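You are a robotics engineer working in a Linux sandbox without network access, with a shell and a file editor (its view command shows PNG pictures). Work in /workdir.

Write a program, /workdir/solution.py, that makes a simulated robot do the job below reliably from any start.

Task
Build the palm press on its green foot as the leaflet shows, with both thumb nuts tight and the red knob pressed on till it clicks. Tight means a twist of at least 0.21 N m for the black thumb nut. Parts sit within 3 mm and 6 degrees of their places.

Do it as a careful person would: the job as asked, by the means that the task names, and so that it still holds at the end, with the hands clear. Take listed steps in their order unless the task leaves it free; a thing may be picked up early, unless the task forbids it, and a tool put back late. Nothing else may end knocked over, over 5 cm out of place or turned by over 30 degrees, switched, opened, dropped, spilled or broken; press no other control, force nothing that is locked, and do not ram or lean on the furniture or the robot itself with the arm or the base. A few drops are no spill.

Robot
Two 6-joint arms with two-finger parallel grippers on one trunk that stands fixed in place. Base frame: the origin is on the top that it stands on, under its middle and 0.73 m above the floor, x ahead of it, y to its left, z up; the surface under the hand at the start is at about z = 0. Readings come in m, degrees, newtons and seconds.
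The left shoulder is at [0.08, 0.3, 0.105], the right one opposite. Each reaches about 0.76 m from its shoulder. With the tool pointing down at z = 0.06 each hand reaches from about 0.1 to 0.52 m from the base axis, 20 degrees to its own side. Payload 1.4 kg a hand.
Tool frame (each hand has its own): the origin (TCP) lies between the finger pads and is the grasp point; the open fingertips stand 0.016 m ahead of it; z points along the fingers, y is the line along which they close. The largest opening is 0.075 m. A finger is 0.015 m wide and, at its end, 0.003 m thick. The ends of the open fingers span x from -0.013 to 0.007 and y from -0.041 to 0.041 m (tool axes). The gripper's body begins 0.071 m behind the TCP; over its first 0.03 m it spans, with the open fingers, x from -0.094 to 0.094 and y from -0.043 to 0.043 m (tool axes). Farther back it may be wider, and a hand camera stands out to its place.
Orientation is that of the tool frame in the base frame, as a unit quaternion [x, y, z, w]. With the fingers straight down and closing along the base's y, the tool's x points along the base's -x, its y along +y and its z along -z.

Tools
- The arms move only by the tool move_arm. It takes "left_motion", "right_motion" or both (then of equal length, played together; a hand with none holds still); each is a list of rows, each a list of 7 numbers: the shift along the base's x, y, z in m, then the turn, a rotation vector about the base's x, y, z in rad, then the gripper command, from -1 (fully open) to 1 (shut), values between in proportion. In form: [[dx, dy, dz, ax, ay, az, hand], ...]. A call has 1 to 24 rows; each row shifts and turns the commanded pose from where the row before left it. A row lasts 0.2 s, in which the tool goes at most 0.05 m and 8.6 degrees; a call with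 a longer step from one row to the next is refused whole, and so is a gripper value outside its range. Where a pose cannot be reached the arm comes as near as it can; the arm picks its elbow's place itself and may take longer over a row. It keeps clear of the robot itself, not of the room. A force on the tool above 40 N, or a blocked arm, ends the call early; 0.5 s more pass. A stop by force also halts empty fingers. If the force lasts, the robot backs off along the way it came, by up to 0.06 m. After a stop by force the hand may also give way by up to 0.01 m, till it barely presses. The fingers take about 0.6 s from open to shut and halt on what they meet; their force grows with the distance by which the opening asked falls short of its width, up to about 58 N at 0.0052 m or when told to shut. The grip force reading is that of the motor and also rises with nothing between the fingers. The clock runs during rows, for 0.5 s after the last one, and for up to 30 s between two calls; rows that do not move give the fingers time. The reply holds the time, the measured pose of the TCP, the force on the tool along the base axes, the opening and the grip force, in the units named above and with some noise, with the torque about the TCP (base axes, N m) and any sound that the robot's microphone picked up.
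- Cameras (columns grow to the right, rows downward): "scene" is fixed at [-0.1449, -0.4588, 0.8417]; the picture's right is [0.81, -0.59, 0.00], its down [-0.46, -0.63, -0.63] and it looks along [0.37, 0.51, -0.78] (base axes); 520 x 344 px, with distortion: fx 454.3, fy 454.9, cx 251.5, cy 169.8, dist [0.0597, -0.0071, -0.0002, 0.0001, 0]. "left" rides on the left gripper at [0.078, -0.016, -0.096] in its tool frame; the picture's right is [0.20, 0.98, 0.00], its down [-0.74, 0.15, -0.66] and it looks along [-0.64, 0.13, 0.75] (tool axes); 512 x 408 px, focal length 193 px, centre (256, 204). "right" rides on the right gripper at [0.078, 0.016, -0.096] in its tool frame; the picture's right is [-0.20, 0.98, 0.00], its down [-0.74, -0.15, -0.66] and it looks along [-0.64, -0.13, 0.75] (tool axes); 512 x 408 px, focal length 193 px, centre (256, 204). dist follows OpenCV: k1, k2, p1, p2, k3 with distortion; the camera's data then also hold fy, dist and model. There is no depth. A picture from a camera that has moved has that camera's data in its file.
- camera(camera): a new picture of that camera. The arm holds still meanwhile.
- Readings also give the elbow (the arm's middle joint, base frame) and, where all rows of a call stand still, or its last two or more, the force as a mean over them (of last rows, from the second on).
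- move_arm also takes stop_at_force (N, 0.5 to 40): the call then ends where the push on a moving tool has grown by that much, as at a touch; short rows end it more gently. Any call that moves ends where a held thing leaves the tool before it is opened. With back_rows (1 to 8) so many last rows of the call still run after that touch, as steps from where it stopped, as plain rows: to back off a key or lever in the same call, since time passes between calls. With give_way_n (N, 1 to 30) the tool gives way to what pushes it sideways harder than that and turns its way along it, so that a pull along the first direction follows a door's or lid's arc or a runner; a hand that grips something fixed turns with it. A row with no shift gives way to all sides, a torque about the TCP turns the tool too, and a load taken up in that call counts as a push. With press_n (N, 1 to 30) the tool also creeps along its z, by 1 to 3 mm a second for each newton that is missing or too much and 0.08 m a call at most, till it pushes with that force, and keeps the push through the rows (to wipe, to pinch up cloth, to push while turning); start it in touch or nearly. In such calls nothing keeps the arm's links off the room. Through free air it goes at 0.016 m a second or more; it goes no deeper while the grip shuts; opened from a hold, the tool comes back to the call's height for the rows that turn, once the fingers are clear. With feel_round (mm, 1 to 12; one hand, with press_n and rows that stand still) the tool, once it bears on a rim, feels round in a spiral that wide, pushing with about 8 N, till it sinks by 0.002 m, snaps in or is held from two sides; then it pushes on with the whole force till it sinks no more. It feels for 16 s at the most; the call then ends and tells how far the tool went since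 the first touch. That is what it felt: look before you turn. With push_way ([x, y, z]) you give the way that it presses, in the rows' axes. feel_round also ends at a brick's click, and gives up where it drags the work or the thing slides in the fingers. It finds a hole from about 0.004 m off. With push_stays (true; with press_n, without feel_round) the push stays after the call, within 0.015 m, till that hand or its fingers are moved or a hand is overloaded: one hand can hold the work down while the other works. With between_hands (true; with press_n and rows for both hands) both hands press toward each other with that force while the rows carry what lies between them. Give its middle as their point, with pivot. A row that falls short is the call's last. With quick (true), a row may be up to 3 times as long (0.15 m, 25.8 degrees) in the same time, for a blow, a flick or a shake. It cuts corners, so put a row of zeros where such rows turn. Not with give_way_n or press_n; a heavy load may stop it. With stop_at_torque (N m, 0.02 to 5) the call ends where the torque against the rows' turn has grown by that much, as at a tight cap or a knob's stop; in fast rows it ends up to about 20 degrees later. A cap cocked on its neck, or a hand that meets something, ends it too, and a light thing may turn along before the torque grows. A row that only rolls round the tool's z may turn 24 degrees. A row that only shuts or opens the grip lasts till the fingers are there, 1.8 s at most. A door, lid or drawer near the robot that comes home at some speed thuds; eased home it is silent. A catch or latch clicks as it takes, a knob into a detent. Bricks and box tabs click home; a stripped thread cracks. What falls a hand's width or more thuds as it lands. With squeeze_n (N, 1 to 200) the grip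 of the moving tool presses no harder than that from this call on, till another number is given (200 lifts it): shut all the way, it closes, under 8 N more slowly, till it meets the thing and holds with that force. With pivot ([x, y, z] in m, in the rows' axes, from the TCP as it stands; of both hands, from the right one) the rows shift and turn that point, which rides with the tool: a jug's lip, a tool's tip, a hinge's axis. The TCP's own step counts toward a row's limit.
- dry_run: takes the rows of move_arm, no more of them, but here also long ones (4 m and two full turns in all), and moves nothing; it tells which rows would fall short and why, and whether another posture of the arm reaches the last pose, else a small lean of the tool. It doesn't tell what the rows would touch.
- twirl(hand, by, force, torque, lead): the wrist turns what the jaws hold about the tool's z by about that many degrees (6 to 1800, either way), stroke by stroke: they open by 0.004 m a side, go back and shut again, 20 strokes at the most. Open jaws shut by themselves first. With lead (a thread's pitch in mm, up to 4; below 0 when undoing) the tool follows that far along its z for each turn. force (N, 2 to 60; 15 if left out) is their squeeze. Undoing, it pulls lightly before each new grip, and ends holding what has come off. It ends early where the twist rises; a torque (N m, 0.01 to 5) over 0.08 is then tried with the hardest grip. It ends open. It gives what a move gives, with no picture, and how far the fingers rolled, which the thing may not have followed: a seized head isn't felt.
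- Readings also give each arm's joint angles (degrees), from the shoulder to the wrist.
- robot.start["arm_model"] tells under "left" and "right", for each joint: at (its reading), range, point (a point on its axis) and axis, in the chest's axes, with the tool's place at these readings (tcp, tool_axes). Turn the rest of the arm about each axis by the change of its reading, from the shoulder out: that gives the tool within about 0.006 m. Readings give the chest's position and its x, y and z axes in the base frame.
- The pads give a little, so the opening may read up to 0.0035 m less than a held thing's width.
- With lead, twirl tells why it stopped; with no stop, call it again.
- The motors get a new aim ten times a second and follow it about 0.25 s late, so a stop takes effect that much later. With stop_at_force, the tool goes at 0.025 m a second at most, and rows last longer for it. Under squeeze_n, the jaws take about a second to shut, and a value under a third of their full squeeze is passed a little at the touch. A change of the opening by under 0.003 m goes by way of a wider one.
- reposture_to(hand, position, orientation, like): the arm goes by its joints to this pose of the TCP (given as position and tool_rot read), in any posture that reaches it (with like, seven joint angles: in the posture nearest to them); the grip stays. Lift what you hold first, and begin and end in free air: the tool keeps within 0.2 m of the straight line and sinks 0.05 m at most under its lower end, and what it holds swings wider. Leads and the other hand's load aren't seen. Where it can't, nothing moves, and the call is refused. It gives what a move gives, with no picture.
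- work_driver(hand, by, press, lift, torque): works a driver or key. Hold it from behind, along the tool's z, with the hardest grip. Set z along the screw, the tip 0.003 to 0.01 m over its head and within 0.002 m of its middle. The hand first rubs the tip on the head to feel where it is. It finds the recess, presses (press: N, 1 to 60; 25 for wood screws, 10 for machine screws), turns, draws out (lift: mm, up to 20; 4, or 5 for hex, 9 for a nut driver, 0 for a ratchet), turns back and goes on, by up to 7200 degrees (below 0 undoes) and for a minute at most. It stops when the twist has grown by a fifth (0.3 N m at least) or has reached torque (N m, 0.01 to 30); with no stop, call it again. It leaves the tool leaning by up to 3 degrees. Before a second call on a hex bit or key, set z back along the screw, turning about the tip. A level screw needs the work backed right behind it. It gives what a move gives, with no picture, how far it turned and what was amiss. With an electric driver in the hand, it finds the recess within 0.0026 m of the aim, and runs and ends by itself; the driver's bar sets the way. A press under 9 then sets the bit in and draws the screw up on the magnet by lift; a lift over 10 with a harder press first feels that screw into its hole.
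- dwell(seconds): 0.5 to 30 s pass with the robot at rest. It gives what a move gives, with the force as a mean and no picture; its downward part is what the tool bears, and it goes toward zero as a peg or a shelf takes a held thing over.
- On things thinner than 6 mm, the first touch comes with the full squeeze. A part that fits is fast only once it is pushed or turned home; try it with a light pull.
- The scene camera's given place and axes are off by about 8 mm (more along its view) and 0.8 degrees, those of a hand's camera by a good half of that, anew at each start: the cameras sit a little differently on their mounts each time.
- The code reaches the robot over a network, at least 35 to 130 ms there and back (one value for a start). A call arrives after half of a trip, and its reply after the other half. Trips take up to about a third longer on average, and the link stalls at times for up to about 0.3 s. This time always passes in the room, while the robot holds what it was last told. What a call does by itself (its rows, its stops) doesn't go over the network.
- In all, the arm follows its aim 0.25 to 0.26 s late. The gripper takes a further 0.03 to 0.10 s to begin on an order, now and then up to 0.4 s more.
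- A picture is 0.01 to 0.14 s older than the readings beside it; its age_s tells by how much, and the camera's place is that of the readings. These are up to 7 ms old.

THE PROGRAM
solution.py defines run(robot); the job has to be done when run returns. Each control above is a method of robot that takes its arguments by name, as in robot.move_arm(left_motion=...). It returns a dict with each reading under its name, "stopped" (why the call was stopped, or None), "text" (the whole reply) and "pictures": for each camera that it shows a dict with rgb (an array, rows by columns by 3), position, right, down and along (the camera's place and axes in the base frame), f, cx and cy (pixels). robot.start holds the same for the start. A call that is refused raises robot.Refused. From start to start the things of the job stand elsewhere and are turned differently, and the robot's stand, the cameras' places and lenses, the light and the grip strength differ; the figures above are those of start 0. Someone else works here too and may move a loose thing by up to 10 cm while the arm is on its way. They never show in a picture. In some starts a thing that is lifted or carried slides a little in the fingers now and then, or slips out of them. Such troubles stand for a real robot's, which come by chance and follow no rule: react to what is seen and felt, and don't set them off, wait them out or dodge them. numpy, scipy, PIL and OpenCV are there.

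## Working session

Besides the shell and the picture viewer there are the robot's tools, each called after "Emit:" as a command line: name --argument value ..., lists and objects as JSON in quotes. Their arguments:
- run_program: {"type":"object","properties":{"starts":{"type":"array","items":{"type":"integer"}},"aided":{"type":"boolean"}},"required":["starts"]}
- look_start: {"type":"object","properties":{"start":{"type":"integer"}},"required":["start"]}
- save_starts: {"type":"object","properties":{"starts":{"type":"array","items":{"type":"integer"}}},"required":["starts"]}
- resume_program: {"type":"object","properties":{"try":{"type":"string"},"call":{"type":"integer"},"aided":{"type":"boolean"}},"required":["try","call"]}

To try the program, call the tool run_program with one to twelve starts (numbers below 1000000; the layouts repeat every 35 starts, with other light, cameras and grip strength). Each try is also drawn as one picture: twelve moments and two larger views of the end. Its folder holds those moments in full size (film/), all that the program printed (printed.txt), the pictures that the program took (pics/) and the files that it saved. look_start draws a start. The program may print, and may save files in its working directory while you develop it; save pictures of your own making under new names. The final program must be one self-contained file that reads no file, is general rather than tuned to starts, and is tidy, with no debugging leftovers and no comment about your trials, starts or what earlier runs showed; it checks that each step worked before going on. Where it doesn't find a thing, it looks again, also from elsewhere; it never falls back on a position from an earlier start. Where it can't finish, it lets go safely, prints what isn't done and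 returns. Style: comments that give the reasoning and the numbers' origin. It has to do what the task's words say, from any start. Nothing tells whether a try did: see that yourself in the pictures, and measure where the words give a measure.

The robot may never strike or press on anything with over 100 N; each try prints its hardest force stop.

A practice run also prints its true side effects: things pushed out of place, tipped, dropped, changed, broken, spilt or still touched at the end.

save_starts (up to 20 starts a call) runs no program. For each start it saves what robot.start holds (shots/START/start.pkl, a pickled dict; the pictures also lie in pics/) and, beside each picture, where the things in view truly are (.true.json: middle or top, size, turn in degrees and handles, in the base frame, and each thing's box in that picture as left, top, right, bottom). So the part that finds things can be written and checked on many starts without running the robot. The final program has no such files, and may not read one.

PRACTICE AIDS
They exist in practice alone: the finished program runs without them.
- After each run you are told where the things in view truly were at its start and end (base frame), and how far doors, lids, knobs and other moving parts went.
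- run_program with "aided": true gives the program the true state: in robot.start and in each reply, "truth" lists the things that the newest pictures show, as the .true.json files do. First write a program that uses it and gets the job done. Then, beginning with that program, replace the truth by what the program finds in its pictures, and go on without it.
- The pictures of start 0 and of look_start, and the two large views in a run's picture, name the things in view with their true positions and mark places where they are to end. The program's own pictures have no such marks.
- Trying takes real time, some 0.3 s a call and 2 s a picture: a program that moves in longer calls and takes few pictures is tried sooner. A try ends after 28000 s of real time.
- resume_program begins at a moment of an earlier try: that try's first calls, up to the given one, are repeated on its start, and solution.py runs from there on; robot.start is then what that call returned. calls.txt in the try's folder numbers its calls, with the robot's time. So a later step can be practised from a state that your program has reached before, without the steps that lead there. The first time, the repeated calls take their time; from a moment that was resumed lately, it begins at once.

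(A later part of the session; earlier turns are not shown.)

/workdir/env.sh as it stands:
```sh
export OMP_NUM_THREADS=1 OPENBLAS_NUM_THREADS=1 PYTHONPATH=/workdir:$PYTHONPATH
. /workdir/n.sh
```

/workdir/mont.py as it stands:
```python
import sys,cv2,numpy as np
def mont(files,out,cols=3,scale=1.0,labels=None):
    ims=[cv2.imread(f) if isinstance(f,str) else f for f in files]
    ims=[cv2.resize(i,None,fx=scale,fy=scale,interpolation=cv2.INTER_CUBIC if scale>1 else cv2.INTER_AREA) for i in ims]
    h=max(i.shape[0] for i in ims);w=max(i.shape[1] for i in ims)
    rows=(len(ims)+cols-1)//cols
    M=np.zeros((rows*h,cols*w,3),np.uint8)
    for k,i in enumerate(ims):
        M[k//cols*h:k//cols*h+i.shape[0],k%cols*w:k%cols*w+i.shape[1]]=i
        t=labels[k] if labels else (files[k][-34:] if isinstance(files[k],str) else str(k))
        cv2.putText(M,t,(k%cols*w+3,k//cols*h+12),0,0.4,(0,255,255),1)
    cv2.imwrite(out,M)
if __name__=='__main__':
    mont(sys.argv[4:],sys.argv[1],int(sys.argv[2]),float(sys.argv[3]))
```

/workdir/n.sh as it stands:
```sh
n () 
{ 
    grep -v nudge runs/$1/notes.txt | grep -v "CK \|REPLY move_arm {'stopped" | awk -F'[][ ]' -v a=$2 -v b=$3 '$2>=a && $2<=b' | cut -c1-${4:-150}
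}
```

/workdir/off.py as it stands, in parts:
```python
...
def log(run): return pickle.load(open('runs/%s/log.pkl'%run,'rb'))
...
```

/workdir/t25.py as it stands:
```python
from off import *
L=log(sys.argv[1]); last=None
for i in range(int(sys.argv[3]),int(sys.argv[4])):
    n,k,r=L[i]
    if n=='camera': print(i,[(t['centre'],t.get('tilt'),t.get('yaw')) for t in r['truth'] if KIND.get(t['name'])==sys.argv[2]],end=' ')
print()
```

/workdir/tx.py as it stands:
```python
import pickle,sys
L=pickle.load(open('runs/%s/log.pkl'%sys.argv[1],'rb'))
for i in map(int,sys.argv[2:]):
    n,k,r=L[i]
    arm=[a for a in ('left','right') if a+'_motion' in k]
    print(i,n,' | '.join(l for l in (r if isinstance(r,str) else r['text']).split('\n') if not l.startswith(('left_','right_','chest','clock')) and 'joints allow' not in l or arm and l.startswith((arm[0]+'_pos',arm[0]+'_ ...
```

```bash
cd /workdir && . ./env.sh && n 031_start38 566 616 190 | grep -v "travel" | head -50; python3 t25.py 031_start38 spring 560 700 | cut -c1-900; ls runs/031_start38/dbg | tr '\n' ' ' | cut -c1-1500
```

```text
[568 945s] held spring [ 0.4 -0.1  0.5 -0.   0.6 -0. ] 0.328 [([0.28, 0.059, 0.143], 1)]
[570 947s] held spring [-0.1  0.   0.1  0.   0.3  0. ] 0.344 [([0.282, 0.06, 0.131], 0)]
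[570 947s] receiver [ 0.283 -0.629 -0.057]
[574 953s] homed 3 [0.219 0.38  0.117]
[574 953s] hover [-0.332 -0.56  11.883] [ 0.23   0.223 -0.04 ]
[575 954s] tap spring 0 3.178 [0.5, -0.3, 0.6]
[576 956s] home spring 0 1.685 [2.2, 4.0, 1.8]
[580 959s] measure spring [ 1.5 -0.1  0.1] 0.263 [([0.281, 0.06, 0.116], 0)]
[580 959s] grasp ram 0.937 left [ 0.  0. 86.] -30.000 True
[588 968s] measure ram [-0.4  0.3 -0.2] 0.427 [([0.368, 0.137, 0.051], 0)]
[591 973s] homed 1 [ 0.168 -0.07   0.205]
[592 975s] gripped ram 26.800 50.600
[594 976s] held ram [-2.4  0.5  0.2  0.5  1.7 -0. ] 0.434 [([0.365, 0.138, 0.076], 1)]
[597 980s] held ram [ 3.1  0.3 -0.   0.2 -2.   0. ] 0.374 [([0.279, 0.062, 0.202], 0)]
[599 982s] held ram [ 0.1 -0.   0.1 -0.  -0.1  0. ] 0.361 [([0.278, 0.064, 0.193], 1)]
[599 982s] receiver [-0.243 -0.502 -0.072]
[612 998s] not homed [ 1.103 -1.408  0.677] [[-0.136 -0.071  0.055  0.086 -0.195  0.05 ] [ 0.086 -0.114 -0.159 -0.521  0.114  0.26 ]]
[612 998s] hover [-1.452  1.762 63.323] [0.839 0.809 0.132]
[613 1000s] tap ram 0 7.380 [-0.7, 0.6, -0.4]
[614 1002s] home ram 0 5.471 [-0.5, 0.6, 0.4]
[615 1003s] home ram 4 -12.208 [-0.7, 0.7, -0.8]
565 [([0.307, -0.16, 0.038], 0, -38.0)] 568 [([0.28, 0.059, 0.143], 1, -9.0)] 570 [([0.282, 0.06, 0.131], 0, -9.0)] 580 [([0.281, 0.06, 0.116], 0, -9.0)] 588 [([0.281, 0.06, 0.116], 0, -9.0)] 594 [([0.281, 0.06, 0.116], 0, -9.0)] 597 [([0.281, 0.06, 0.116], 0, -9.0)] 599 [([0.281, 0.06, 0.116], 0, -9.0)] 619 [([0.082, 0.195, 0.011], 90, -123.0)] 625 [([0.082, 0.195, 0.011], 90, -123.0)] 629 [([0.082, 0.195, 0.011], 90, -123.0)] 635 [([0.082, 0.195, 0.011], 90, -123.0)] 644 [([0.082, 0.195, 0.011], 90, -123.0)] 652 [([0.082, 0.195, 0.011], 90, -123.0)] 656 [([0.082, 0.195, 0.011], 90, -123.0)] 658 [([0.082, 0.195, 0.011], 90,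 -123.0)] 669 [([0.082, 0.195, 0.011], 90, -123.0)] 675 [([0.082, 0.195, 0.011], 90, -123.0)] 680 [([0.082, 0.195, 0.011], 90, -123.0)] 688 [([0.082, 0.195, 0.011], 90, -123.0)] 692 [([0.082, 0.195, 0.011], 90, -123.0)] 694 [([0.082, 0.195, 0.011], 90, -123.0)] 
098_die.png 103_die.png 107_die.png 109_die.png 126_die.png 133_sleeve.png 140_sleeve.png 143_sleeve.png 145_sleeve.png 154_sleeve.png 162_sleeve.png 168_sleeve.png 172_sleeve.png 174_sleeve.png 193_sleeve.png 201_bridge.png 210_bridge.png 214_bridge.png 216_bridge.png 226_bridge.png 234_nut.png 245_nut.png 248_nut.png 250_nut.png 260_nut.png 366_nut.png 372_nut.png 375_nut.png 377_nut.png 397_nut.png 403_nut.png 408_nut.png 416_nut.png 419_nut.png 421_nut.png 455_nut.png 462_nut.png 557_spring.png 565_spring.png 568_spring.png 570_spring.png 580_spring.png 588_ram.png 594_ram.png 597_ram.png 599_ram.png 619_ram.png 644_ram.png 652_ram.png 656_ram.png 658_ram.png 669_ram.png 675_ram.png 680_ram.png 688_ram.png 692_ram.png 694_ram.png 714_ram.png 720_ram.png 725_ram.png 731_ram.png 735_ram.png 737_ram.png 752_ram.png 
```

```bash
cd /workdir && . ./env.sh && cat n.sh; grep "^\[6\(0\|1[0-2]\)" runs/031_start38/notes.txt | cut -c1-170; python3 tx.py 031_start38 600 601 602 604 608 612 613 614 615 | cut -c1-200; python3 mont.py tmp/m.png 3 1 runs/031_start38/dbg/{594,597,599}_ram.png
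```

```text
n () 
{ 
    grep -v nudge runs/$1/notes.txt | grep -v "CK \|REPLY move_arm {'stopped" | awk -F'[][ ]' -v a=$2 -v b=$3 '$2>=a && $2<=b' | cut -c1-${4:-150}
}
[601 985s]   nudge [  1.127  -2.778 -12.68 ] [ 0.     2.     0.    -0.285 -0.265  0.   ] [-0.025  1.349  0.073  0.629 -0.179  0.004]
[602 986s]   nudge [ -2.146   1.821 -10.949] [ 0.     1.812  0.     0.657 -0.     0.   ] [-0.085  1.423  0.264  0.713 -0.092  0.098]
[603 987s]   nudge [ -4.291   2.327 -10.595] [ 0.     1.65   0.     0.973 -0.33   0.   ] [-0.072 -0.827  0.358 -0.689  0.185 -0.004]
[604 989s]   nudge [ 1.628 -1.426  3.189] [ 0.    -0.501  0.    -0.401  0.     0.   ] [-0.117 -0.395 -0.024 -0.329 -0.009  0.002]
[605 990s]   nudge [ 1.135 -1.878  3.229] [ 0.    -0.502  0.    -0.4   -0.12   0.   ] [ 0.068 -0.292 -0.019 -0.326 -0.037 -0.096]
[606 991s]   nudge [ 2.043 -0.666  2.12 ] [ 0.    -0.317  0.    -0.349  0.228  0.   ] [ 0.017 -0.034 -0.008  0.155 -0.163 -0.002]
[607 992s]   nudge [-0.842  0.326  0.006] [ 0.     0.     0.     0.145 -0.086  0.   ] [ 0.183 -0.016 -0.001 -0.344  0.057 -0.011]
[608 993s]   nudge [ 2.338 -0.192  0.577] [ 0.     0.     0.    -0.311  0.355  0.   ] [ 0.016 -0.025 -0.001 -0.293 -0.188  0.012]
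[609 995s]   nudge [ 0.572 -1.974  0.781] [ 0.     0.     0.    -0.325 -0.226  0.   ] [ 0.03   0.005  0.007 -0.322 -0.011 -0.004]
[610 996s]   nudge [ 1.071 -1.437  0.674] [ 0.     0.     0.    -0.317 -0.     0.   ] [ 0.     0.     0.    -0.317  0.     0.   ]
[611 997s]   nudge [ 1.103 -1.408  0.677] [ 0.     0.     0.    -0.317 -0.     0.   ] [ 0.     0.     0.    -0.317  0.     0.   ]
[612 998s]   nudge [ 1.103 -1.408  0.677] [ 0.     0.     0.    -0.317 -0.     0.   ] [ 0.     0.     0.    -0.317  0.     0.   ]
[612 998s] not homed [ 1.103 -1.408  0.677] [[-0.136 -0.071  0.055  0.086 -0.195  0.05 ] [ 0.086 -0.114 -0.159 -0.521  0.114  0.26 ]]
[612 998s] hover [-1.452  1.762 63.323] [0.839 0.809 0.132]
600 move_arm left_position: [0.2744, 0.0702, 0.2235] | left_wrist_force: [0.1, 0.7, 7.1] | left_joint angles: [45.8, -5.5, 0.0, 89.5, 66.0, 87.5, -0.9]
601 move_arm left_position: [0.278, 0.0664, 0.2218] | left_wrist_force: [-1.9, 2.9, 3.8] | left_joint angles: [45.8, -4.9, 0.0, 89.4, 65.1, 87.4, -0.9]
602 move_arm left_position: [0.2797, 0.0658, 0.2213] | left_wrist_force: [-1.7, 1.8, 4.0] | left_joint angles: [45.7, -4.5, 0.0, 89.1, 65.0, 87.5, -1.0]
604 move_arm left_position: [0.2787, 0.0662, 0.2087] | left_wrist_force: [0.8, -1.1, 0.0] | left_joint angles: [45.5, -2.1, 0.0, 88.8, 66.6, 87.0, -1.0]
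608 move_arm left_position: [0.2787, 0.0668, 0.2109] | left_wrist_force: [-0.7, 1.1, -1.2] | left_joint angles: [45.8, -2.6, 0.0, 88.8, 66.5, 87.7, -0.9]
612 move_arm left_position: [0.2781, 0.0662, 0.211] | left_wrist_force: [0.0, -0.1, -0.7] | left_joint angles: [45.8, -2.6, 0.0, 88.8, 66.5, 87.5, -0.9]
613 move_arm left_position: [0.279, 0.0656, 0.2002] | left_wrist_force: [-0.7, 0.6, -0.4] | left_joint angles: [45.9, -0.6, 0.0, 88.8, 67.1, 87.6, -0.9]
614 move_arm left_position: [0.2786, 0.0623, 0.1524] | left_wrist_force: [-0.5, 0.6, 0.4] | left_joint angles: [46.0, -7.2, 0.0, 107.6, 49.1, 87.1, -0.6]
615 move_arm left_position: [0.272, 0.072, 0.1355] | left_wrist_force: [-0.7, 0.7, -0.8] | left_joint angles: [45.9, -4.7, 0.0, 107.6, 52.4, 87.6, -0.8]
```

View /workdir/tmp/m.png

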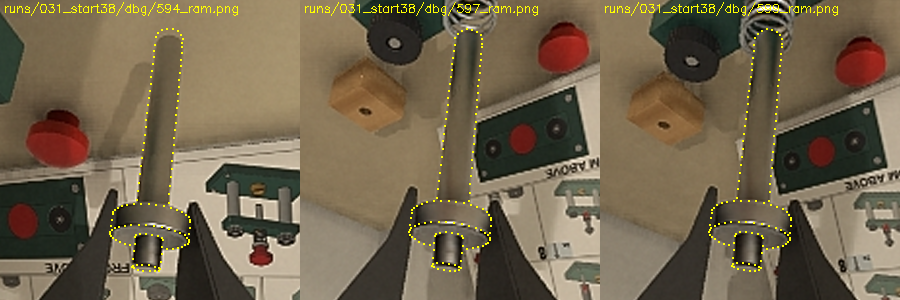

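```bash
cd /workdir && . ./env.sh && grep "TROUBLE\|grasp " runs/031_start56/notes.txt | cut -c1-130 | tail -14; n 031_start56 700 900 150 | grep -v travel | head -70
```

```text
[218 364s] grasp die 0.707 right [-4.  0. 23.] -96.028 [ 0.266 -0.362  0.012]
[242 405s] grasp die 0.748 right [-4.  0. 23.] -66.005 [0.209 0.13  0.006]
[263 436s] grasp die 0.657 left [ 0.  0. 23.] 30.000 True
[319 516s] grasp sleeve 0.848 right [ 0.  0. 50.] -20.000 True
[357 572s] grasp sleeve 0.877 left [ 0.  0. 50.] -20.000 True
[392 618s] grasp bridge 0.894 right [ 0.  0. 14.] -10.000 True
[425 662s] grasp nut 0.976 left [ 0.  0. 15.] -20.000 True
[547 913s] grasp nut 0.970 right [ 0.  0. 15.] -10.000 True
[670 1161s] grasp spring 0.976 left [-0.  0. 19.] -20.000 True
[700 1200s] TROUBLE the spring does not seem to sit right
[717 1226s] grasp ram 0.930 right [ 0.  0. 86.] -30.000 True
[746 1272s] grasp knob 0.971 right [-0.  0. 21.] -20.000 True
[833 1381s] TROUBLE the knob does not go in
[845 1397s] grasp knob 0.956 right [-0.  0. 21.] -20.000 True
[700 1200s] measure spring [ 0.1  3.8 -0.1] 0.272 []
[700 1200s] TROUBLE the spring does not seem to sit right
[717 1226s] sighted spring [ 0.282 -0.046  0.124] 1.000 0.233 0.400
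[717 1226s] grasp ram 0.930 right [ 0.  0. 86.] -30.000 True
[724 1241s] measure ram [ 0.6  0.8 -0.1] 0.448 []
[726 1244s] homed 0 [ 0.32  -0.151 -0.183]
[727 1246s] gripped ram 26.600 50.000
[729 1248s] held ram [ 0.2 -0.1  0.1 -0.1  0.3  0. ] 0.324 []
[733 1255s] held ram [-0.1 -0.1  0.3 -0.1 -0.3  0. ] 0.442 []
[735 1257s] held ram [-0.5  0.1  0.1  0.   0.   0. ] 0.425 []
[735 1257s] receiver [-0.687  0.653 -0.138]
[740 1264s] homed 4 [0.344 0.097 1.389]
[740 1264s] hover [-0.666 -0.449 62.611] [-0.216  1.193 -0.094]
[741 1266s] tap ram 0 9.326 [-1.7, -0.1, -2.6]
[742 1268s] home ram 0 -0.573 [1.8, 0.7, 1.6]
[746 1272s] measure ram [-1.3  0.9 -0.2] 0.336 []
[746 1272s] grasp knob 0.971 right [-0.  0. 21.] -20.000 True
[752 1277s] measure knob [ 0.2  0.3 -0.2] 0.509 []
[757 1284s] homed 3 [-0.117  0.307  0.544]
[758 1285s] gripped knob 40.600 50.000
[760 1287s] held knob [-2.   0.1  2.1  0.  -0.2 -0. ] 0.403 []
[763 1292s] held knob [ 0.5  0.1 -0.8 -0.   0.8 -0. ] 0.344 []
[765 1294s] held knob [-0.5  0.1  0.5  0.  -0.2 -0. ] 0.309 []
[765 1294s] receiver [ 0.03   0.245 -0.272]
[772 1302s] homed 6 [0.583 0.4   0.646]
[772 1302s] hover [-1.084 -0.957 14.354] [0.134 0.473 0.267]
[773 1304s] tap knob 0 3.039 [-2.4, -2.3, 0.2]
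[777 1309s] homed 3 [ 0.239 -0.003 -0.499]
[777 1309s] hover [-1.021 -0.793 15.499] [ 0.099  0.065 -0.155]
[778 1311s] tap knob 1 3.273 [-3.0, -1.9, 0.0]
[783 1317s] homed 4 [ 0.303 -0.087 -1.253]
[783 1317s] hover [-0.652  0.335 16.253] [0.315 0.034 0.308]
[784 1319s] tap knob 2 0.676 [-1.2, -1.6, 0.8]
[786 1321s] held knob [-0.3  0.1  0.3  0.  -0.  -0. ] 0.342 []
[786 1321s] receiver [-0.299  0.049 -0.187]
[792 1328s] homed 5 [ 0.402 -0.22  -0.454]
[792 1328s] hover [-0.368 -1.015 15.454] [0.021 0.214 0.134]
[793 1330s] tap knob 3 2.057 [-2.6, -2.0, 0.8]
[804 1343s] homed 10 [ 0.868 -0.057 -1.347]
[804 1343s] hover [-2.274 -0.236 16.347] [0.336 0.29  0.404]
[805 1345s] tap knob 4 1.173 [0.1, -1.3, 0.6]
[812 1354s] homed 6 [-0.186 -0.465  0.899]
[812 1354s] hover [ 0.701  0.587 14.101] [0.264 0.261 0.152]
[813 1356s] tap knob 5 2.984 [-2.2, -3.0, 1.7]
[815 1357s] held knob [-0.1  0.   0.1 -0.   0.  -0. ] 0.314 []
[815 1357s] receiver [-0.203  0.529 -0.333]
[817 1360s] homed 1 [-0.29   0.227  0.312]
[817 1360s] hover [-0.521 -1.956 14.688] [-0.444 -0.2    0.027]
[818 1362s] tap knob 6 2.567 [-1.9, -2.3, 1.6]
[822 1366s] homed 3 [-0.224  0.305  0.239]
[822 1366s] hover [-0.799  0.405 14.761] [-0.344  0.058  0.074]
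[823 1368s] tap knob 7 2.237 [-1.9, -1.4, 2.3]
[832 1379s] homed 8 [-0.363  0.276 -0.393]
[832 1379s] hover [ 1.277 -1.228 15.393] [-0.13  -0.76  -0.182]
[833 1381s] tap knob 8 2.491 [-1.8, -2.4, 2.4]
[833 1381s] TROUBLE the knob does not go in
[839 1390s] held knob [ 0.1 -0.  -0.   0.  -0.2  0. ] 0.401 []
[845 1397s] measure knob [ 1.7  0.8 -0.1] 0.509 []
[845 1397s] grasp knob 0.956 right [-0.  0. 21.] -20.000 True
[850 1399s] measure knob [ 0.1 -0.4 -0.1] 0.501 []
[853 1404s] homed 1 [-0.146  0.703  0.057]
[854 1405s] gripped knob 40.600 49.400
[856 1407s] held knob [-1.4  0.1  0.7  0.   0.5  0. ] 0.416 []
[859 1412s] held knob [-0.4  0.1  0.3  0.   0.1 -0. ] 0.353 []
[861 1414s] held knob [-0.2  0.   0.2  0.  -0.1  0. ] 0.325 []
[861 1414s] receiver [-0.01   0.092 -0.322]
[868 1422s] homed 6 [-0.542 -0.231  0.175]
[868 1422s] hover [ 0.058 -0.329 14.825] [-0.504 -0.181  0.171]
[869 1424s] tap knob 0 2.707 [-1.5, -2.2, 1.7]
[873 1429s] homed 3 [ 0.036  0.391 -0.718]
```

```bash
cd /workdir && . ./env.sh && n 031_start56 869 900 150 | grep -v travel | head -30; n 031_start56 670 700 150 | grep -v travel;  python3 t25.py 031_start56 spring 660 889 | cut -c1-1200; python3 t25.py 031_start56 ram 730 889 | cut -c1-1200;  python3 t25.py 031_start56 knob 760 889 | cut -c1-1200
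```

```text
[869 1424s] tap knob 0 2.707 [-1.5, -2.2, 1.7]
[873 1429s] homed 3 [ 0.036  0.391 -0.718]
[873 1429s] hover [-0.805 -1.199 15.718] [ 0.539 -0.51  -0.399]
[874 1431s] tap knob 1 4.357 [-2.7, -1.8, 1.5]
[877 1435s] homed 2 [-0.171 -0.039  0.54 ]
[877 1435s] hover [-0.155  0.289 14.46 ] [ 0.062  0.258 -0.306]
[878 1437s] tap knob 2 8.091 [-1.7, -2.0, -0.3]
[879 1438s] REPLY move_arm {'heard': 'snap'}
[879 1438s] press 3 -1.198 [1.5, 2.0, 2.5] snap
[884 1443s] measure knob [ 0.  -0.1 -0.4] 0.469 []
[889 1538s] END real 2344.484 cpu 124.407
[670 1161s] grasp spring 0.976 left [-0.  0. 19.] -20.000 True
[678 1173s] measure spring [ 1.1 -1.1  0.1] 0.205 []
[681 1178s] homed 1 [-0.434 -0.349  0.761]
[682 1179s] gripped spring 22.900 50.900
[684 1181s] held spring [-0.1 -0.1  0.2 -0.  -0.4  0. ] 0.294 []
[687 1185s] held spring [-2.8 -0.  -0.2 -0.1  0.1 -0. ] 0.321 []
[689 1187s] held spring [-0.3 -0.1  0.2 -0.1  0.1 -0. ] 0.320 []
[689 1187s] receiver [-0.367  0.395 -0.267]
[694 1194s] homed 4 [ 0.525  0.017 -0.142]
[694 1194s] hover [-0.643  0.164 12.142] [-0.115  0.671 -0.174]
[695 1195s] tap spring 0 3.147 [-1.4, 0.5, 1.0]
[696 1196s] home spring 0 -0.837 [1.6, -3.5, 1.3]
[700 1200s] measure spring [ 0.1  3.8 -0.1] 0.272 []
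[700 1200s] TROUBLE the spring does not seem to sit right
678 [] 684 [] 687 [] 689 [] 700 [] 708 [] 712 [] 717 [] 724 [] 729 [] 733 [] 735 [] 746 [] 752 [] 760 [] 763 [] 765 [] 786 [] 815 [] 839 [] 845 [] 850 [] 856 [] 859 [] 861 [] 884 [] 
733 [] 735 [] 746 [] 752 [] 760 [] 763 [] 765 [] 786 [] 815 [] 839 [] 845 [] 850 [] 856 [] 859 [] 861 [] 884 [] 
760 [] 763 [] 765 [] 786 [] 815 [] 839 [] 845 [] 850 [] 856 [] 859 [] 861 [] 884 [] 
```

View /workdir/runs/031_start56/film.png

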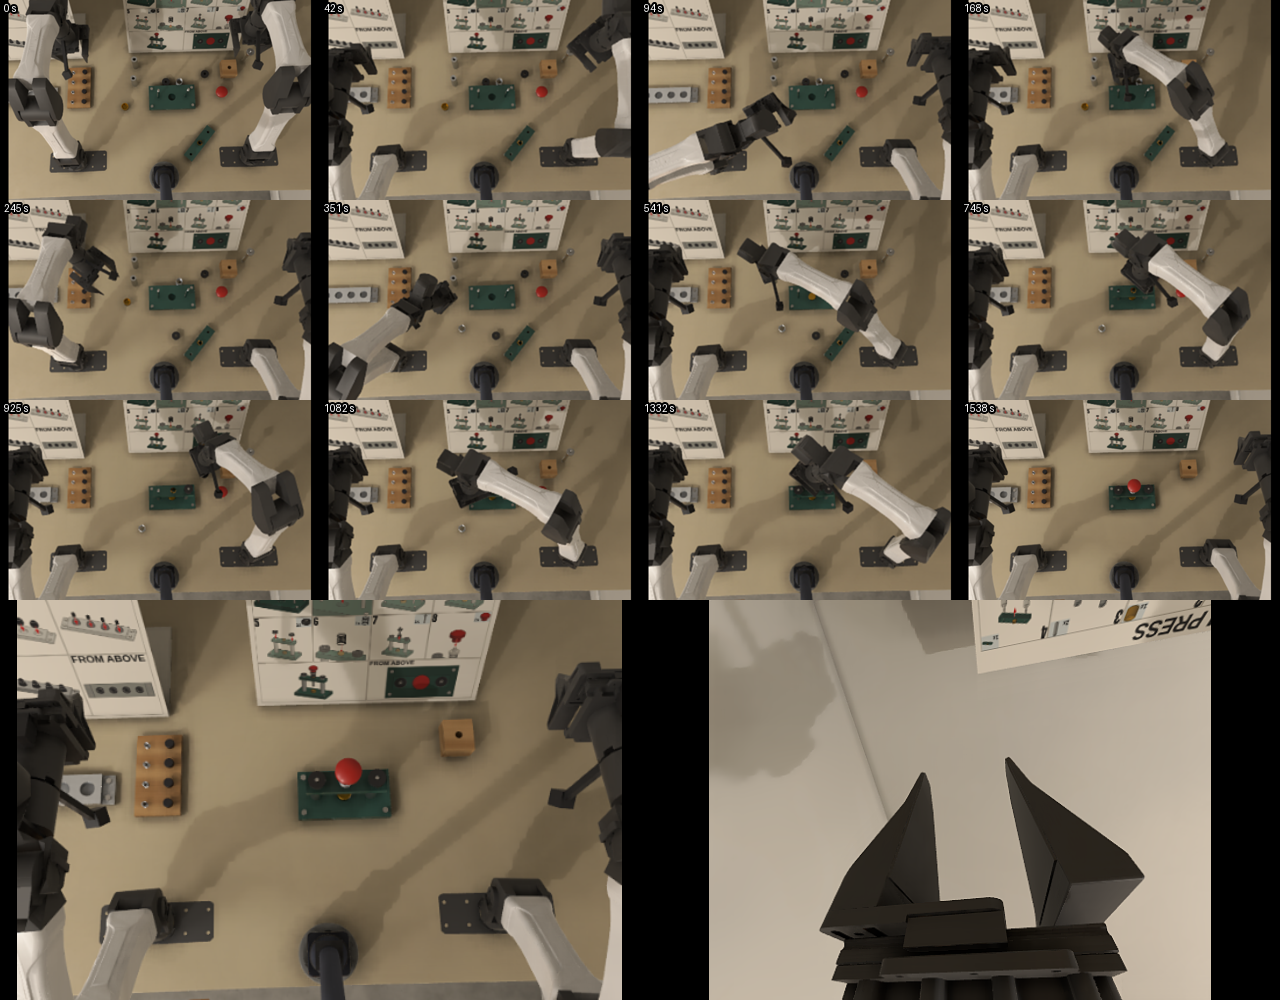

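```bash
cd /workdir && . ./env.sh && python3 - <<'E'
from off import *
L=log('031_start56')
print([(i,len(r.get('truth') or [])) for i,(n,k,r) in enumerate(L) if n=='camera' and i>90][::2])
ims=[r['pictures'][k['camera']]['rgb'][...,::-1] for i,(n,k,r) in enumerate(L) if n=='camera' and i in (700,746,850,884)]
cv2.imwrite('tmp/m.png',np.vstack([np.hstack(ims[:2]),np.hstack(ims[2:])]))
E
```

```text
[(91, 16), (105, 16), (115, 16), (128, 16), (145, 16), (158, 16), (170, 16), (184, 16), (209, 16), (218, 16), (232, 16), (242, 16), (253, 16), (263, 16), (280, 16), (286, 16), (328, 0), (337, 0), (357, 0), (373, 0), (378, 0), (401, 0), (412, 0), (425, 0), (442, 0), (447, 0), (553, 0), (563, 0), (575, 0), (684, 0), (689, 0), (708, 0), (717, 0), (729, 0), (735, 0), (752, 0), (763, 0), (786, 0), (839, 0), (850, 0), (859, 0), (884, 0)]
```

View /workdir/tmp/m.png

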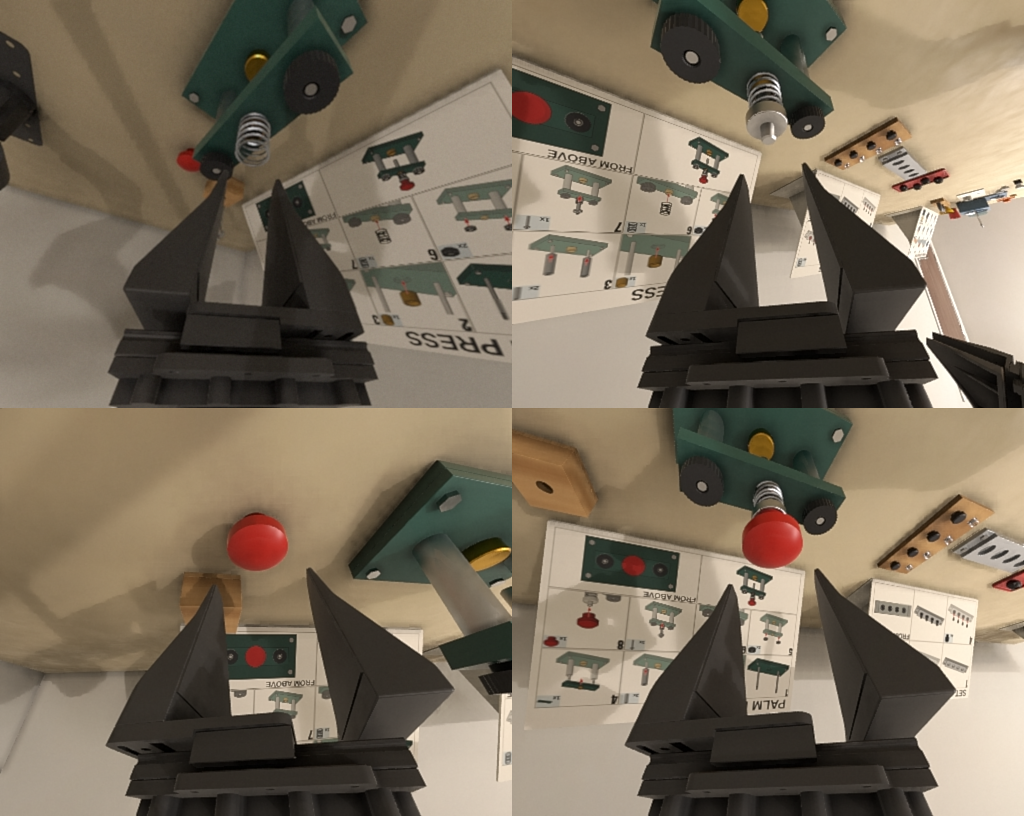

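```bash
cd /workdir && . ./env.sh; n 031_start60 120 400 160 | grep -v "hover\|receiver\|homed" | head -90
```

```text
[120 216s] held die [ 1.2 -0.  -0.9  0.  -0.6  0. ] 0.436 [([0.171, -0.105, 0.022], 1)]
[126 223s] measure die [-2.2  1.1  0. ] 0.477 [([0.171, -0.105, 0.01], 0)]
[126 223s] grasp die 0.725 left [ 0.  0. 23.] 20.000 True
[130 226s] travel left [ 0.163 -0.104  0.056] safety 1.000 19 0 False
[132 232s] measure die [-1.3  1.   0.2] 0.440 [([0.171, -0.105, 0.01], 0)]
[139 242s] gripped die 24.800 54.500
[141 243s] held die [-0.4 -0.1  0.   0.   0.5  0. ] 0.437 [([0.17, -0.104, 0.036], 1)]
[142 243s] travel left [0.272 0.162 0.065] safety 1.000 30 0 False
[145 252s] held die [-0.4 -0.1  0.9  0.   0.3  0. ] 0.434 [([0.283, 0.162, 0.043], 1)]
[147 253s] held die [-0.1 -0.   0.4  0.   0.   0. ] 0.451 [([0.283, 0.161, 0.032], 1)]
[149 257s] tap die 0 6.123 [-2.6, 0.6, 1.8]
[150 258s] home die 0 1.862 [3.1, -1.8, 2.0]
[154 262s] measure die [-1.7  0.6  0.1] 0.405 [([0.28, 0.16, 0.02], 0)]
[154 262s] grasp sleeve 0.880 left [ 0.  0. 50.] -10.000 True
[158 266s] travel left [0.283 0.337 0.11 ] safety 1.000 11 0 False
[160 269s] measure sleeve [ 0.  -0.4  0.1] 0.469 [([0.295, 0.336, 0.038], 0)]
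[163 275s] gripped sleeve 19.700 53.800
[165 276s] held sleeve [0.5 0.1 0.8 0.1 0.  0. ] 0.533 [([0.294, 0.336, 0.066], 1)]
[166 276s] travel left [0.269 0.114 0.194] safety 1.000 20 0 False
[168 282s] held sleeve [ 0.6  0.1 -1.4  0.   0.3  0. ] 0.449 [([0.278, 0.11, 0.18], 1)]
[170 284s] held sleeve [ 0.1  0.   0.  -0.  -0.1  0. ] 0.395 [([0.279, 0.111, 0.168], 0)]
[176 292s] tap sleeve 0 9.794 [-2.1, 1.0, -2.8]
[177 296s] home sleeve 0 -1.683 [0.7, -0.2, 4.0]
[181 300s] measure sleeve [0.8 0.1 0. ] 0.414 [([0.281, 0.11, 0.056], 0)]
[181 300s] grasp sleeve 0.439 right [ 0.  0. 66.] -40.000 True
[182 300s] travel left [0.313 0.314 0.359] safety 1.000 12 0 False
[187 307s] travel right [0.121 0.215 0.111] safety 1.000 25 0 False
[190 314s] measure sleeve [-2.4  1.6  0.2] 0.374 [([0.127, 0.219, 0.038], 0)]
[192 317s] TROUBLE right arm: out of reach
[194 319s] grasp sleeve 0.243 right [ 0.  0. 66.] -40.000 True
[198 324s] travel right [0.12  0.218 0.111] safety 1.000 7 0 False
[200 327s] measure sleeve [ 1.1 -1.4  0.2] 0.376 [([0.127, 0.219, 0.038], 0)]
[204 333s] TROUBLE right arm: out of reach
[206 335s] grasp ram 0.970 right [-0.  0. 86.] -20.000 [ 0.275 -0.02  -0.   ]
[210 349s] travel right [0.149 0.168 0.137] safety 1.000 13 0 False
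[212 353s] measure ram [ 0.2 -0.2 -0.1] 0.363 [([0.159, 0.17, 0.051], 0)]
[219 363s] gripped ram 26.500 53.900
[221 364s] held ram [ 1.2  1.  -0.   0.5 -0.2  0. ] 0.416 [([0.158, 0.169, 0.076], 1)]
[222 364s] travel right [ 0.271 -0.024  0.106] safety 1.000 19 0 False
[224 370s] held ram [-0.7 -0.  -0.1  0.   0.6 -0. ] 0.465 [([0.281, -0.025, 0.062], 1)]
[230 377s] measure ram [-1.2 -3.4 -0. ] 0.399 [([0.281, -0.025, 0.051], 0)]
[230 377s] grasp sleeve 0.719 right [ 0.  0. 50.] -50.000 True
[231 377s] guard refuses [0.119 0.214 0.053]
[231 377s] grasp sleeve 0.665 right [ 0.  0. 66.] -60.000 True
[235 382s] travel right [0.119 0.214 0.111] safety 1.000 14 0 False
[237 386s] measure sleeve [1.1 0.2 0. ] 0.410 [([0.127, 0.219, 0.038], 0)]
[239 389s] TROUBLE right arm: out of reach
[241 391s] grasp sleeve 0.541 left [ 0.  0. 50.] 30.000 True
[242 391s] travel right [ 0.318 -0.314  0.36 ] safety 1.000 25 0 False
[245 400s] guard refuses [0.118 0.219 0.056]
[245 400s] grasp sleeve 0.538 left [ 0.  0. 50.] 30.000 True
[249 403s] travel left [0.119 0.219 0.111] safety 1.000 18 0 False
[251 408s] measure sleeve [-0.1  0.3 -0. ] 0.406 [([0.127, 0.219, 0.038], 0)]
[253 411s] TROUBLE left arm: out of reach
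[255 414s] grasp sleeve 0.271 right [ 0.  0. 50.] -50.000 True
[256 414s] travel left [0.313 0.314 0.359] safety 1.000 17 0 False
[258 421s] guard refuses [0.122 0.217 0.053]
[258 421s] grasp sleeve 0.262 right [ 0.  0. 50.] -50.000 True
[259 421s] guard refuses [0.123 0.217 0.053]
[259 421s] grasp sleeve 0.437 left [-0.  0. 66.] 10.000 [ 0.135 -0.07  -0.   ]
[260 421s] guard refuses [0.117 0.221 0.072]
[260 421s] grasp sleeve 0.430 left [-0.  0. 66.] 10.000 [ 0.135 -0.07  -0.   ]
[264 433s] travel left [0.117 0.221 0.111] safety 1.000 15 0 False
[266 438s] measure sleeve [-0.4 -0.1  0. ] 0.411 [([0.127, 0.219, 0.038], 0)]
[270 444s] gripped sleeve 20.700 53.600
[272 446s] held sleeve [ 0.5  0.3 -0.2  0.2 -0.2 -0. ] 0.192 [([0.126, 0.22, 0.067], 0)]
[272 446s] TROUBLE the sleeve is not seen in the fingers
[277 451s] held sleeve [ 0.7  0.2  0.2  0.2 -0.7  0. ] 0.204 [([0.129, 0.219, 0.051], 1)]
[277 451s] TROUBLE the sleeve is not seen in the fingers
[282 456s] held sleeve [ 0.9  0.1  0.1  0.1 -0.9  0. ] 0.306 [([0.127, 0.218, 0.052], 0)]
[288 463s] measure sleeve [0.1 0.4 0. ] 0.367 [([0.126, 0.219, 0.038], 0)]
[288 463s] grasp sleeve 0.200 right [ 0.  0. 66.] -60.000 True
[289 463s] travel left [0.313 0.314 0.359] safety 1.000 15 0 False
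[294 472s] travel right [0.12  0.215 0.111] safety 1.000 25 0 False
[297 479s] measure sleeve [0.3 4.2 0.2] 0.409 [([0.126, 0.219, 0.038], 0)]
[299 482s] TROUBLE right arm: out of reach
[301 484s] grasp sleeve 0.216 right [ 0.  0. 50.] -50.000 True
[302 484s] guard refuses [0.122 0.22  0.052]
[302 484s] grasp sleeve 0.164 right [ 0.  0. 66.] -60.000 True
[306 493s] travel right [0.122 0.22  0.111] safety 1.000 7 0 False
[308 496s] measure sleeve [-0.8 -4.1  0.1] 0.420 [([0.126, 0.219, 0.038], 0)]
[310 499s] TROUBLE right arm: out of reach
[312 501s] grasp sleeve 0.170 right [ 0.  0. 50.] -40.000 True
[313 501s] guard refuses [0.12  0.216 0.053]
[313 501s] grasp sleeve 0.160 left [ 0.  0. 50.] 30.000 True
[315 501s] travel right [ 0.318 -0.314  0.36 ] safety 1.000 25 1 False
[318 516s] guard refuses [0.118 0.22  0.056]
[318 516s] grasp sleeve 0.220 right [ 0.  0. 50.] 30.000 [ 0.165 -0.105 -0.   ]
[319 516s] guard refuses [0.118 0.22  0.056]
[319 516s] grasp sleeve 0.084 right [ 0.  0. 66.] -40.000 True
```

```bash
cd /workdir && . ./env.sh && grep "bridge\|TROUBLE\|guard" runs/031_start44/notes.txt | grep -v CK | cut -c1-150 | head -40; echo; grep "bridge\|TROUBLE\|guard" runs/031_start40/notes.txt | grep -v CK | cut -c1-150 | head -24; python3 mont.py tmp/m.png 4 1 runs/031_start60/dbg/{272,277,282}_sleeve.png runs/031_start44/dbg/*bridge.png
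```

```text
[92 130s] sighted bridge [0.061 0.146 0.012] 1.000 0.566 0.418
[93 130s] guard refuses [0.201 0.185 0.029]
[94 130s] guard refuses [0.2   0.184 0.029]
[197 306s] grasp bridge 0.585 left [ 0.  0. 28.] 0.000 [ 0.33   0.235 -0.   ]
[203 313s] measure bridge [-0.  -1.2  0.5] 0.531 [([0.069, 0.146, 0.012], 0)]
[208 320s] gripped bridge 17.200 50.800
[210 322s] held bridge [-1.8 -2.5  0.3 -7.6  6.7  0.8] 0.527 [([0.074, 0.14, 0.036], 8)]
[210 322s] TROUBLE the bridge has slid in the fingers
[215 326s] held bridge [ -2.1  -2.3  -6.3 -10.9   9.5   0.1] 0.261 [([0.072, 0.145, 0.024], 11)]
[221 334s] measure bridge [ 4.7 -2.3  0.3] 0.504 [([0.074, 0.142, 0.012], 0)]
[221 334s] grasp bridge 0.301 right [ 0.  0. 18.] -20.000 True
[230 348s] measure bridge [ 0.5 -1.3 -0. ] 0.535 [([0.074, 0.142, 0.012], 0)]
[234 354s] gripped bridge 35.600 50.900
[236 356s] held bridge [ 0.2 -0.1 -0.4 -0.1  0.   0.1] 0.557 [([0.074, 0.137, 0.033], 2)]
[239 361s] held bridge [ 1.8 -0.2 -4.8 -0.1  6.3  0. ] 0.189 [([0.23, 0.063, 0.153], 20)]
[239 361s] TROUBLE the bridge is not seen in the fingers
[245 370s] held bridge [-1.9 -0.2  3.9 -0.1 14.  -0.2] 0.323 [([0.074, 0.146, 0.032], 17)]
[251 378s] measure bridge [-0.3  3.8  0.1] 0.545 [([0.074, 0.145, 0.012], 0)]
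[251 378s] grasp bridge 0.581 right [ 0.  0. 28.] 0.000 [ 0.395 -0.26  -0.   ]
[252 378s] guard refuses [0.065 0.145 0.034]
[252 378s] grasp bridge 0.580 left [ 0.  0. 28.] 0.000 [ 0.33   0.235 -0.   ]
[261 397s] measure bridge [-0.9 -1.1  0.6] 0.517 [([0.074, 0.145, 0.012], 0)]
[265 403s] gripped bridge 17.200 51.200
[267 404s] held bridge [ 0.2  0.7  1.6 -0.9 -0.8  0.2] 0.513 [([0.073, 0.141, 0.034], 4)]
[269 406s] TROUBLE left arm: stopped in row 4 (left hand): the held thing left the tool; the commanded pose is now the measured one
[287 437s] sighted bridge [0.064 0.148 0.012] 1.000 0.555 0.344
[287 437s] grasp bridge 0.289 right [-50.   0.  14.] -20.000 True
[293 449s] measure bridge [0.2 0.2 0.2] 0.538 [([0.072, 0.148, 0.012], 0)]
[299 458s] gripped bridge 36.000 50.500
[301 459s] held bridge [-1.5 -0.5 -0.3 -0.3  1.3 -0.4] 0.440 [([0.07, 0.141, 0.032], 3)]
[304 465s] held bridge [-0.5 -0.2  0.5 -0.1  0.  -0.1] 0.102 [([0.212, 0.062, 0.133], 25)]
[304 465s] TROUBLE the bridge is not seen in the fingers
[310 474s] held bridge [ -3.    0.4 -13.6   0.1  14.6   0.4] 0.407 [([0.07, 0.16, 0.026], 12)]
[316 482s] measure bridge [-1.8 -1.8  0.1] 0.483 [([0.07, 0.146, 0.012], 0)]
[316 482s] grasp bridge 0.581 left [ 0.  0. 28.] 0.000 [ 0.33   0.235 -0.   ]
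[325 498s] measure bridge [-0.2 -1.4  0.6] 0.500 [([0.07, 0.146, 0.012], 0)]
[329 504s] gripped bridge 17.200 50.600
[331 505s] held bridge [ 0.4  0.3  1.8 -2.1 -1.2  0.3] 0.520 [([0.068, 0.141, 0.034], 5)]
[333 508s] TROUBLE left arm: stopped in row 4 (left hand): the held thing left the tool; the commanded pose is now the measured one
[349 531s] sighted bridge [0.063 0.134 0.012] 1.000 0.547 0.363

[93 131s] sighted bridge [ 0.243 -0.312  0.012] 1.000 0.535 0.372
[209 322s] grasp bridge 0.778 right [ 0.  0. 18.] -20.000 True
[217 332s] measure bridge [ 0.1 -0.7  0.4] 0.548 [([0.235, -0.317, 0.012], 0)]
[221 338s] gripped bridge 35.300 57.100
[223 340s] held bridge [-0.7  0.2 -2.4 -0.  -0.8 -0. ] 0.537 [([0.23, -0.317, 0.037], 1)]
[226 347s] TROUBLE right arm: stopped in row 5 (right hand): the held thing left the tool; the commanded pose is now the measured one
[246 377s] sighted bridge [ 0.332 -0.013  0.012] 1.000 0.241 0.446
[246 377s] grasp bridge 0.894 left [ 0.  0. 14.] -10.000 True
[253 396s] measure bridge [-2.6  1.3  0.1] 0.249 [([0.329, -0.017, 0.012], 180)]
[258 403s] gripped bridge 35.700 57.200
[260 404s] held bridge [ 1.5 -0.   3.9  0.1 -3.   0.1] 0.258 [([0.329, -0.017, 0.038], 179)]
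[263 409s] held bridge [-2.5  0.   1.1 -0.   2.  -0.2] 0.354 [([0.233, 0.061, 0.137], 177)]
[265 411s] held bridge [-0.  -0.   0.1  0.1 -0.1  0.1] 0.331 [([0.23, 0.059, 0.128], 179)]
[272 420s] tap bridge 0 14.624 [-0.6, 2.6, -3.4]
[273 422s] home bridge 0 0.341 [0.8, -1.2, 1.2]
[277 426s] measure bridge [-0.5 -0.7 -0. ] 0.287 [([0.229, 0.06, 0.097], 180)]
[574 998s] TROUBLE the ram sticks above its seat
[601 1036s] TROUBLE left arm: stopped in row 11 (left hand): the held thing left the tool; the commanded pose is now the measured one
[649 1135s] TROUBLE the knob has moved
[657 1143s] TROUBLE the knob has moved
[702 1197s] TROUBLE the right hand does not get where it is sent
[735 1239s] TROUBLE the right hand does not get where it is sent
[741 1250s] TROUBLE right arm: stopped in row 5 (right hand): the held thing left the tool; the commanded pose is now the measured one
[780 1311s] TROUBLE the right hand does not get where it is sent
```

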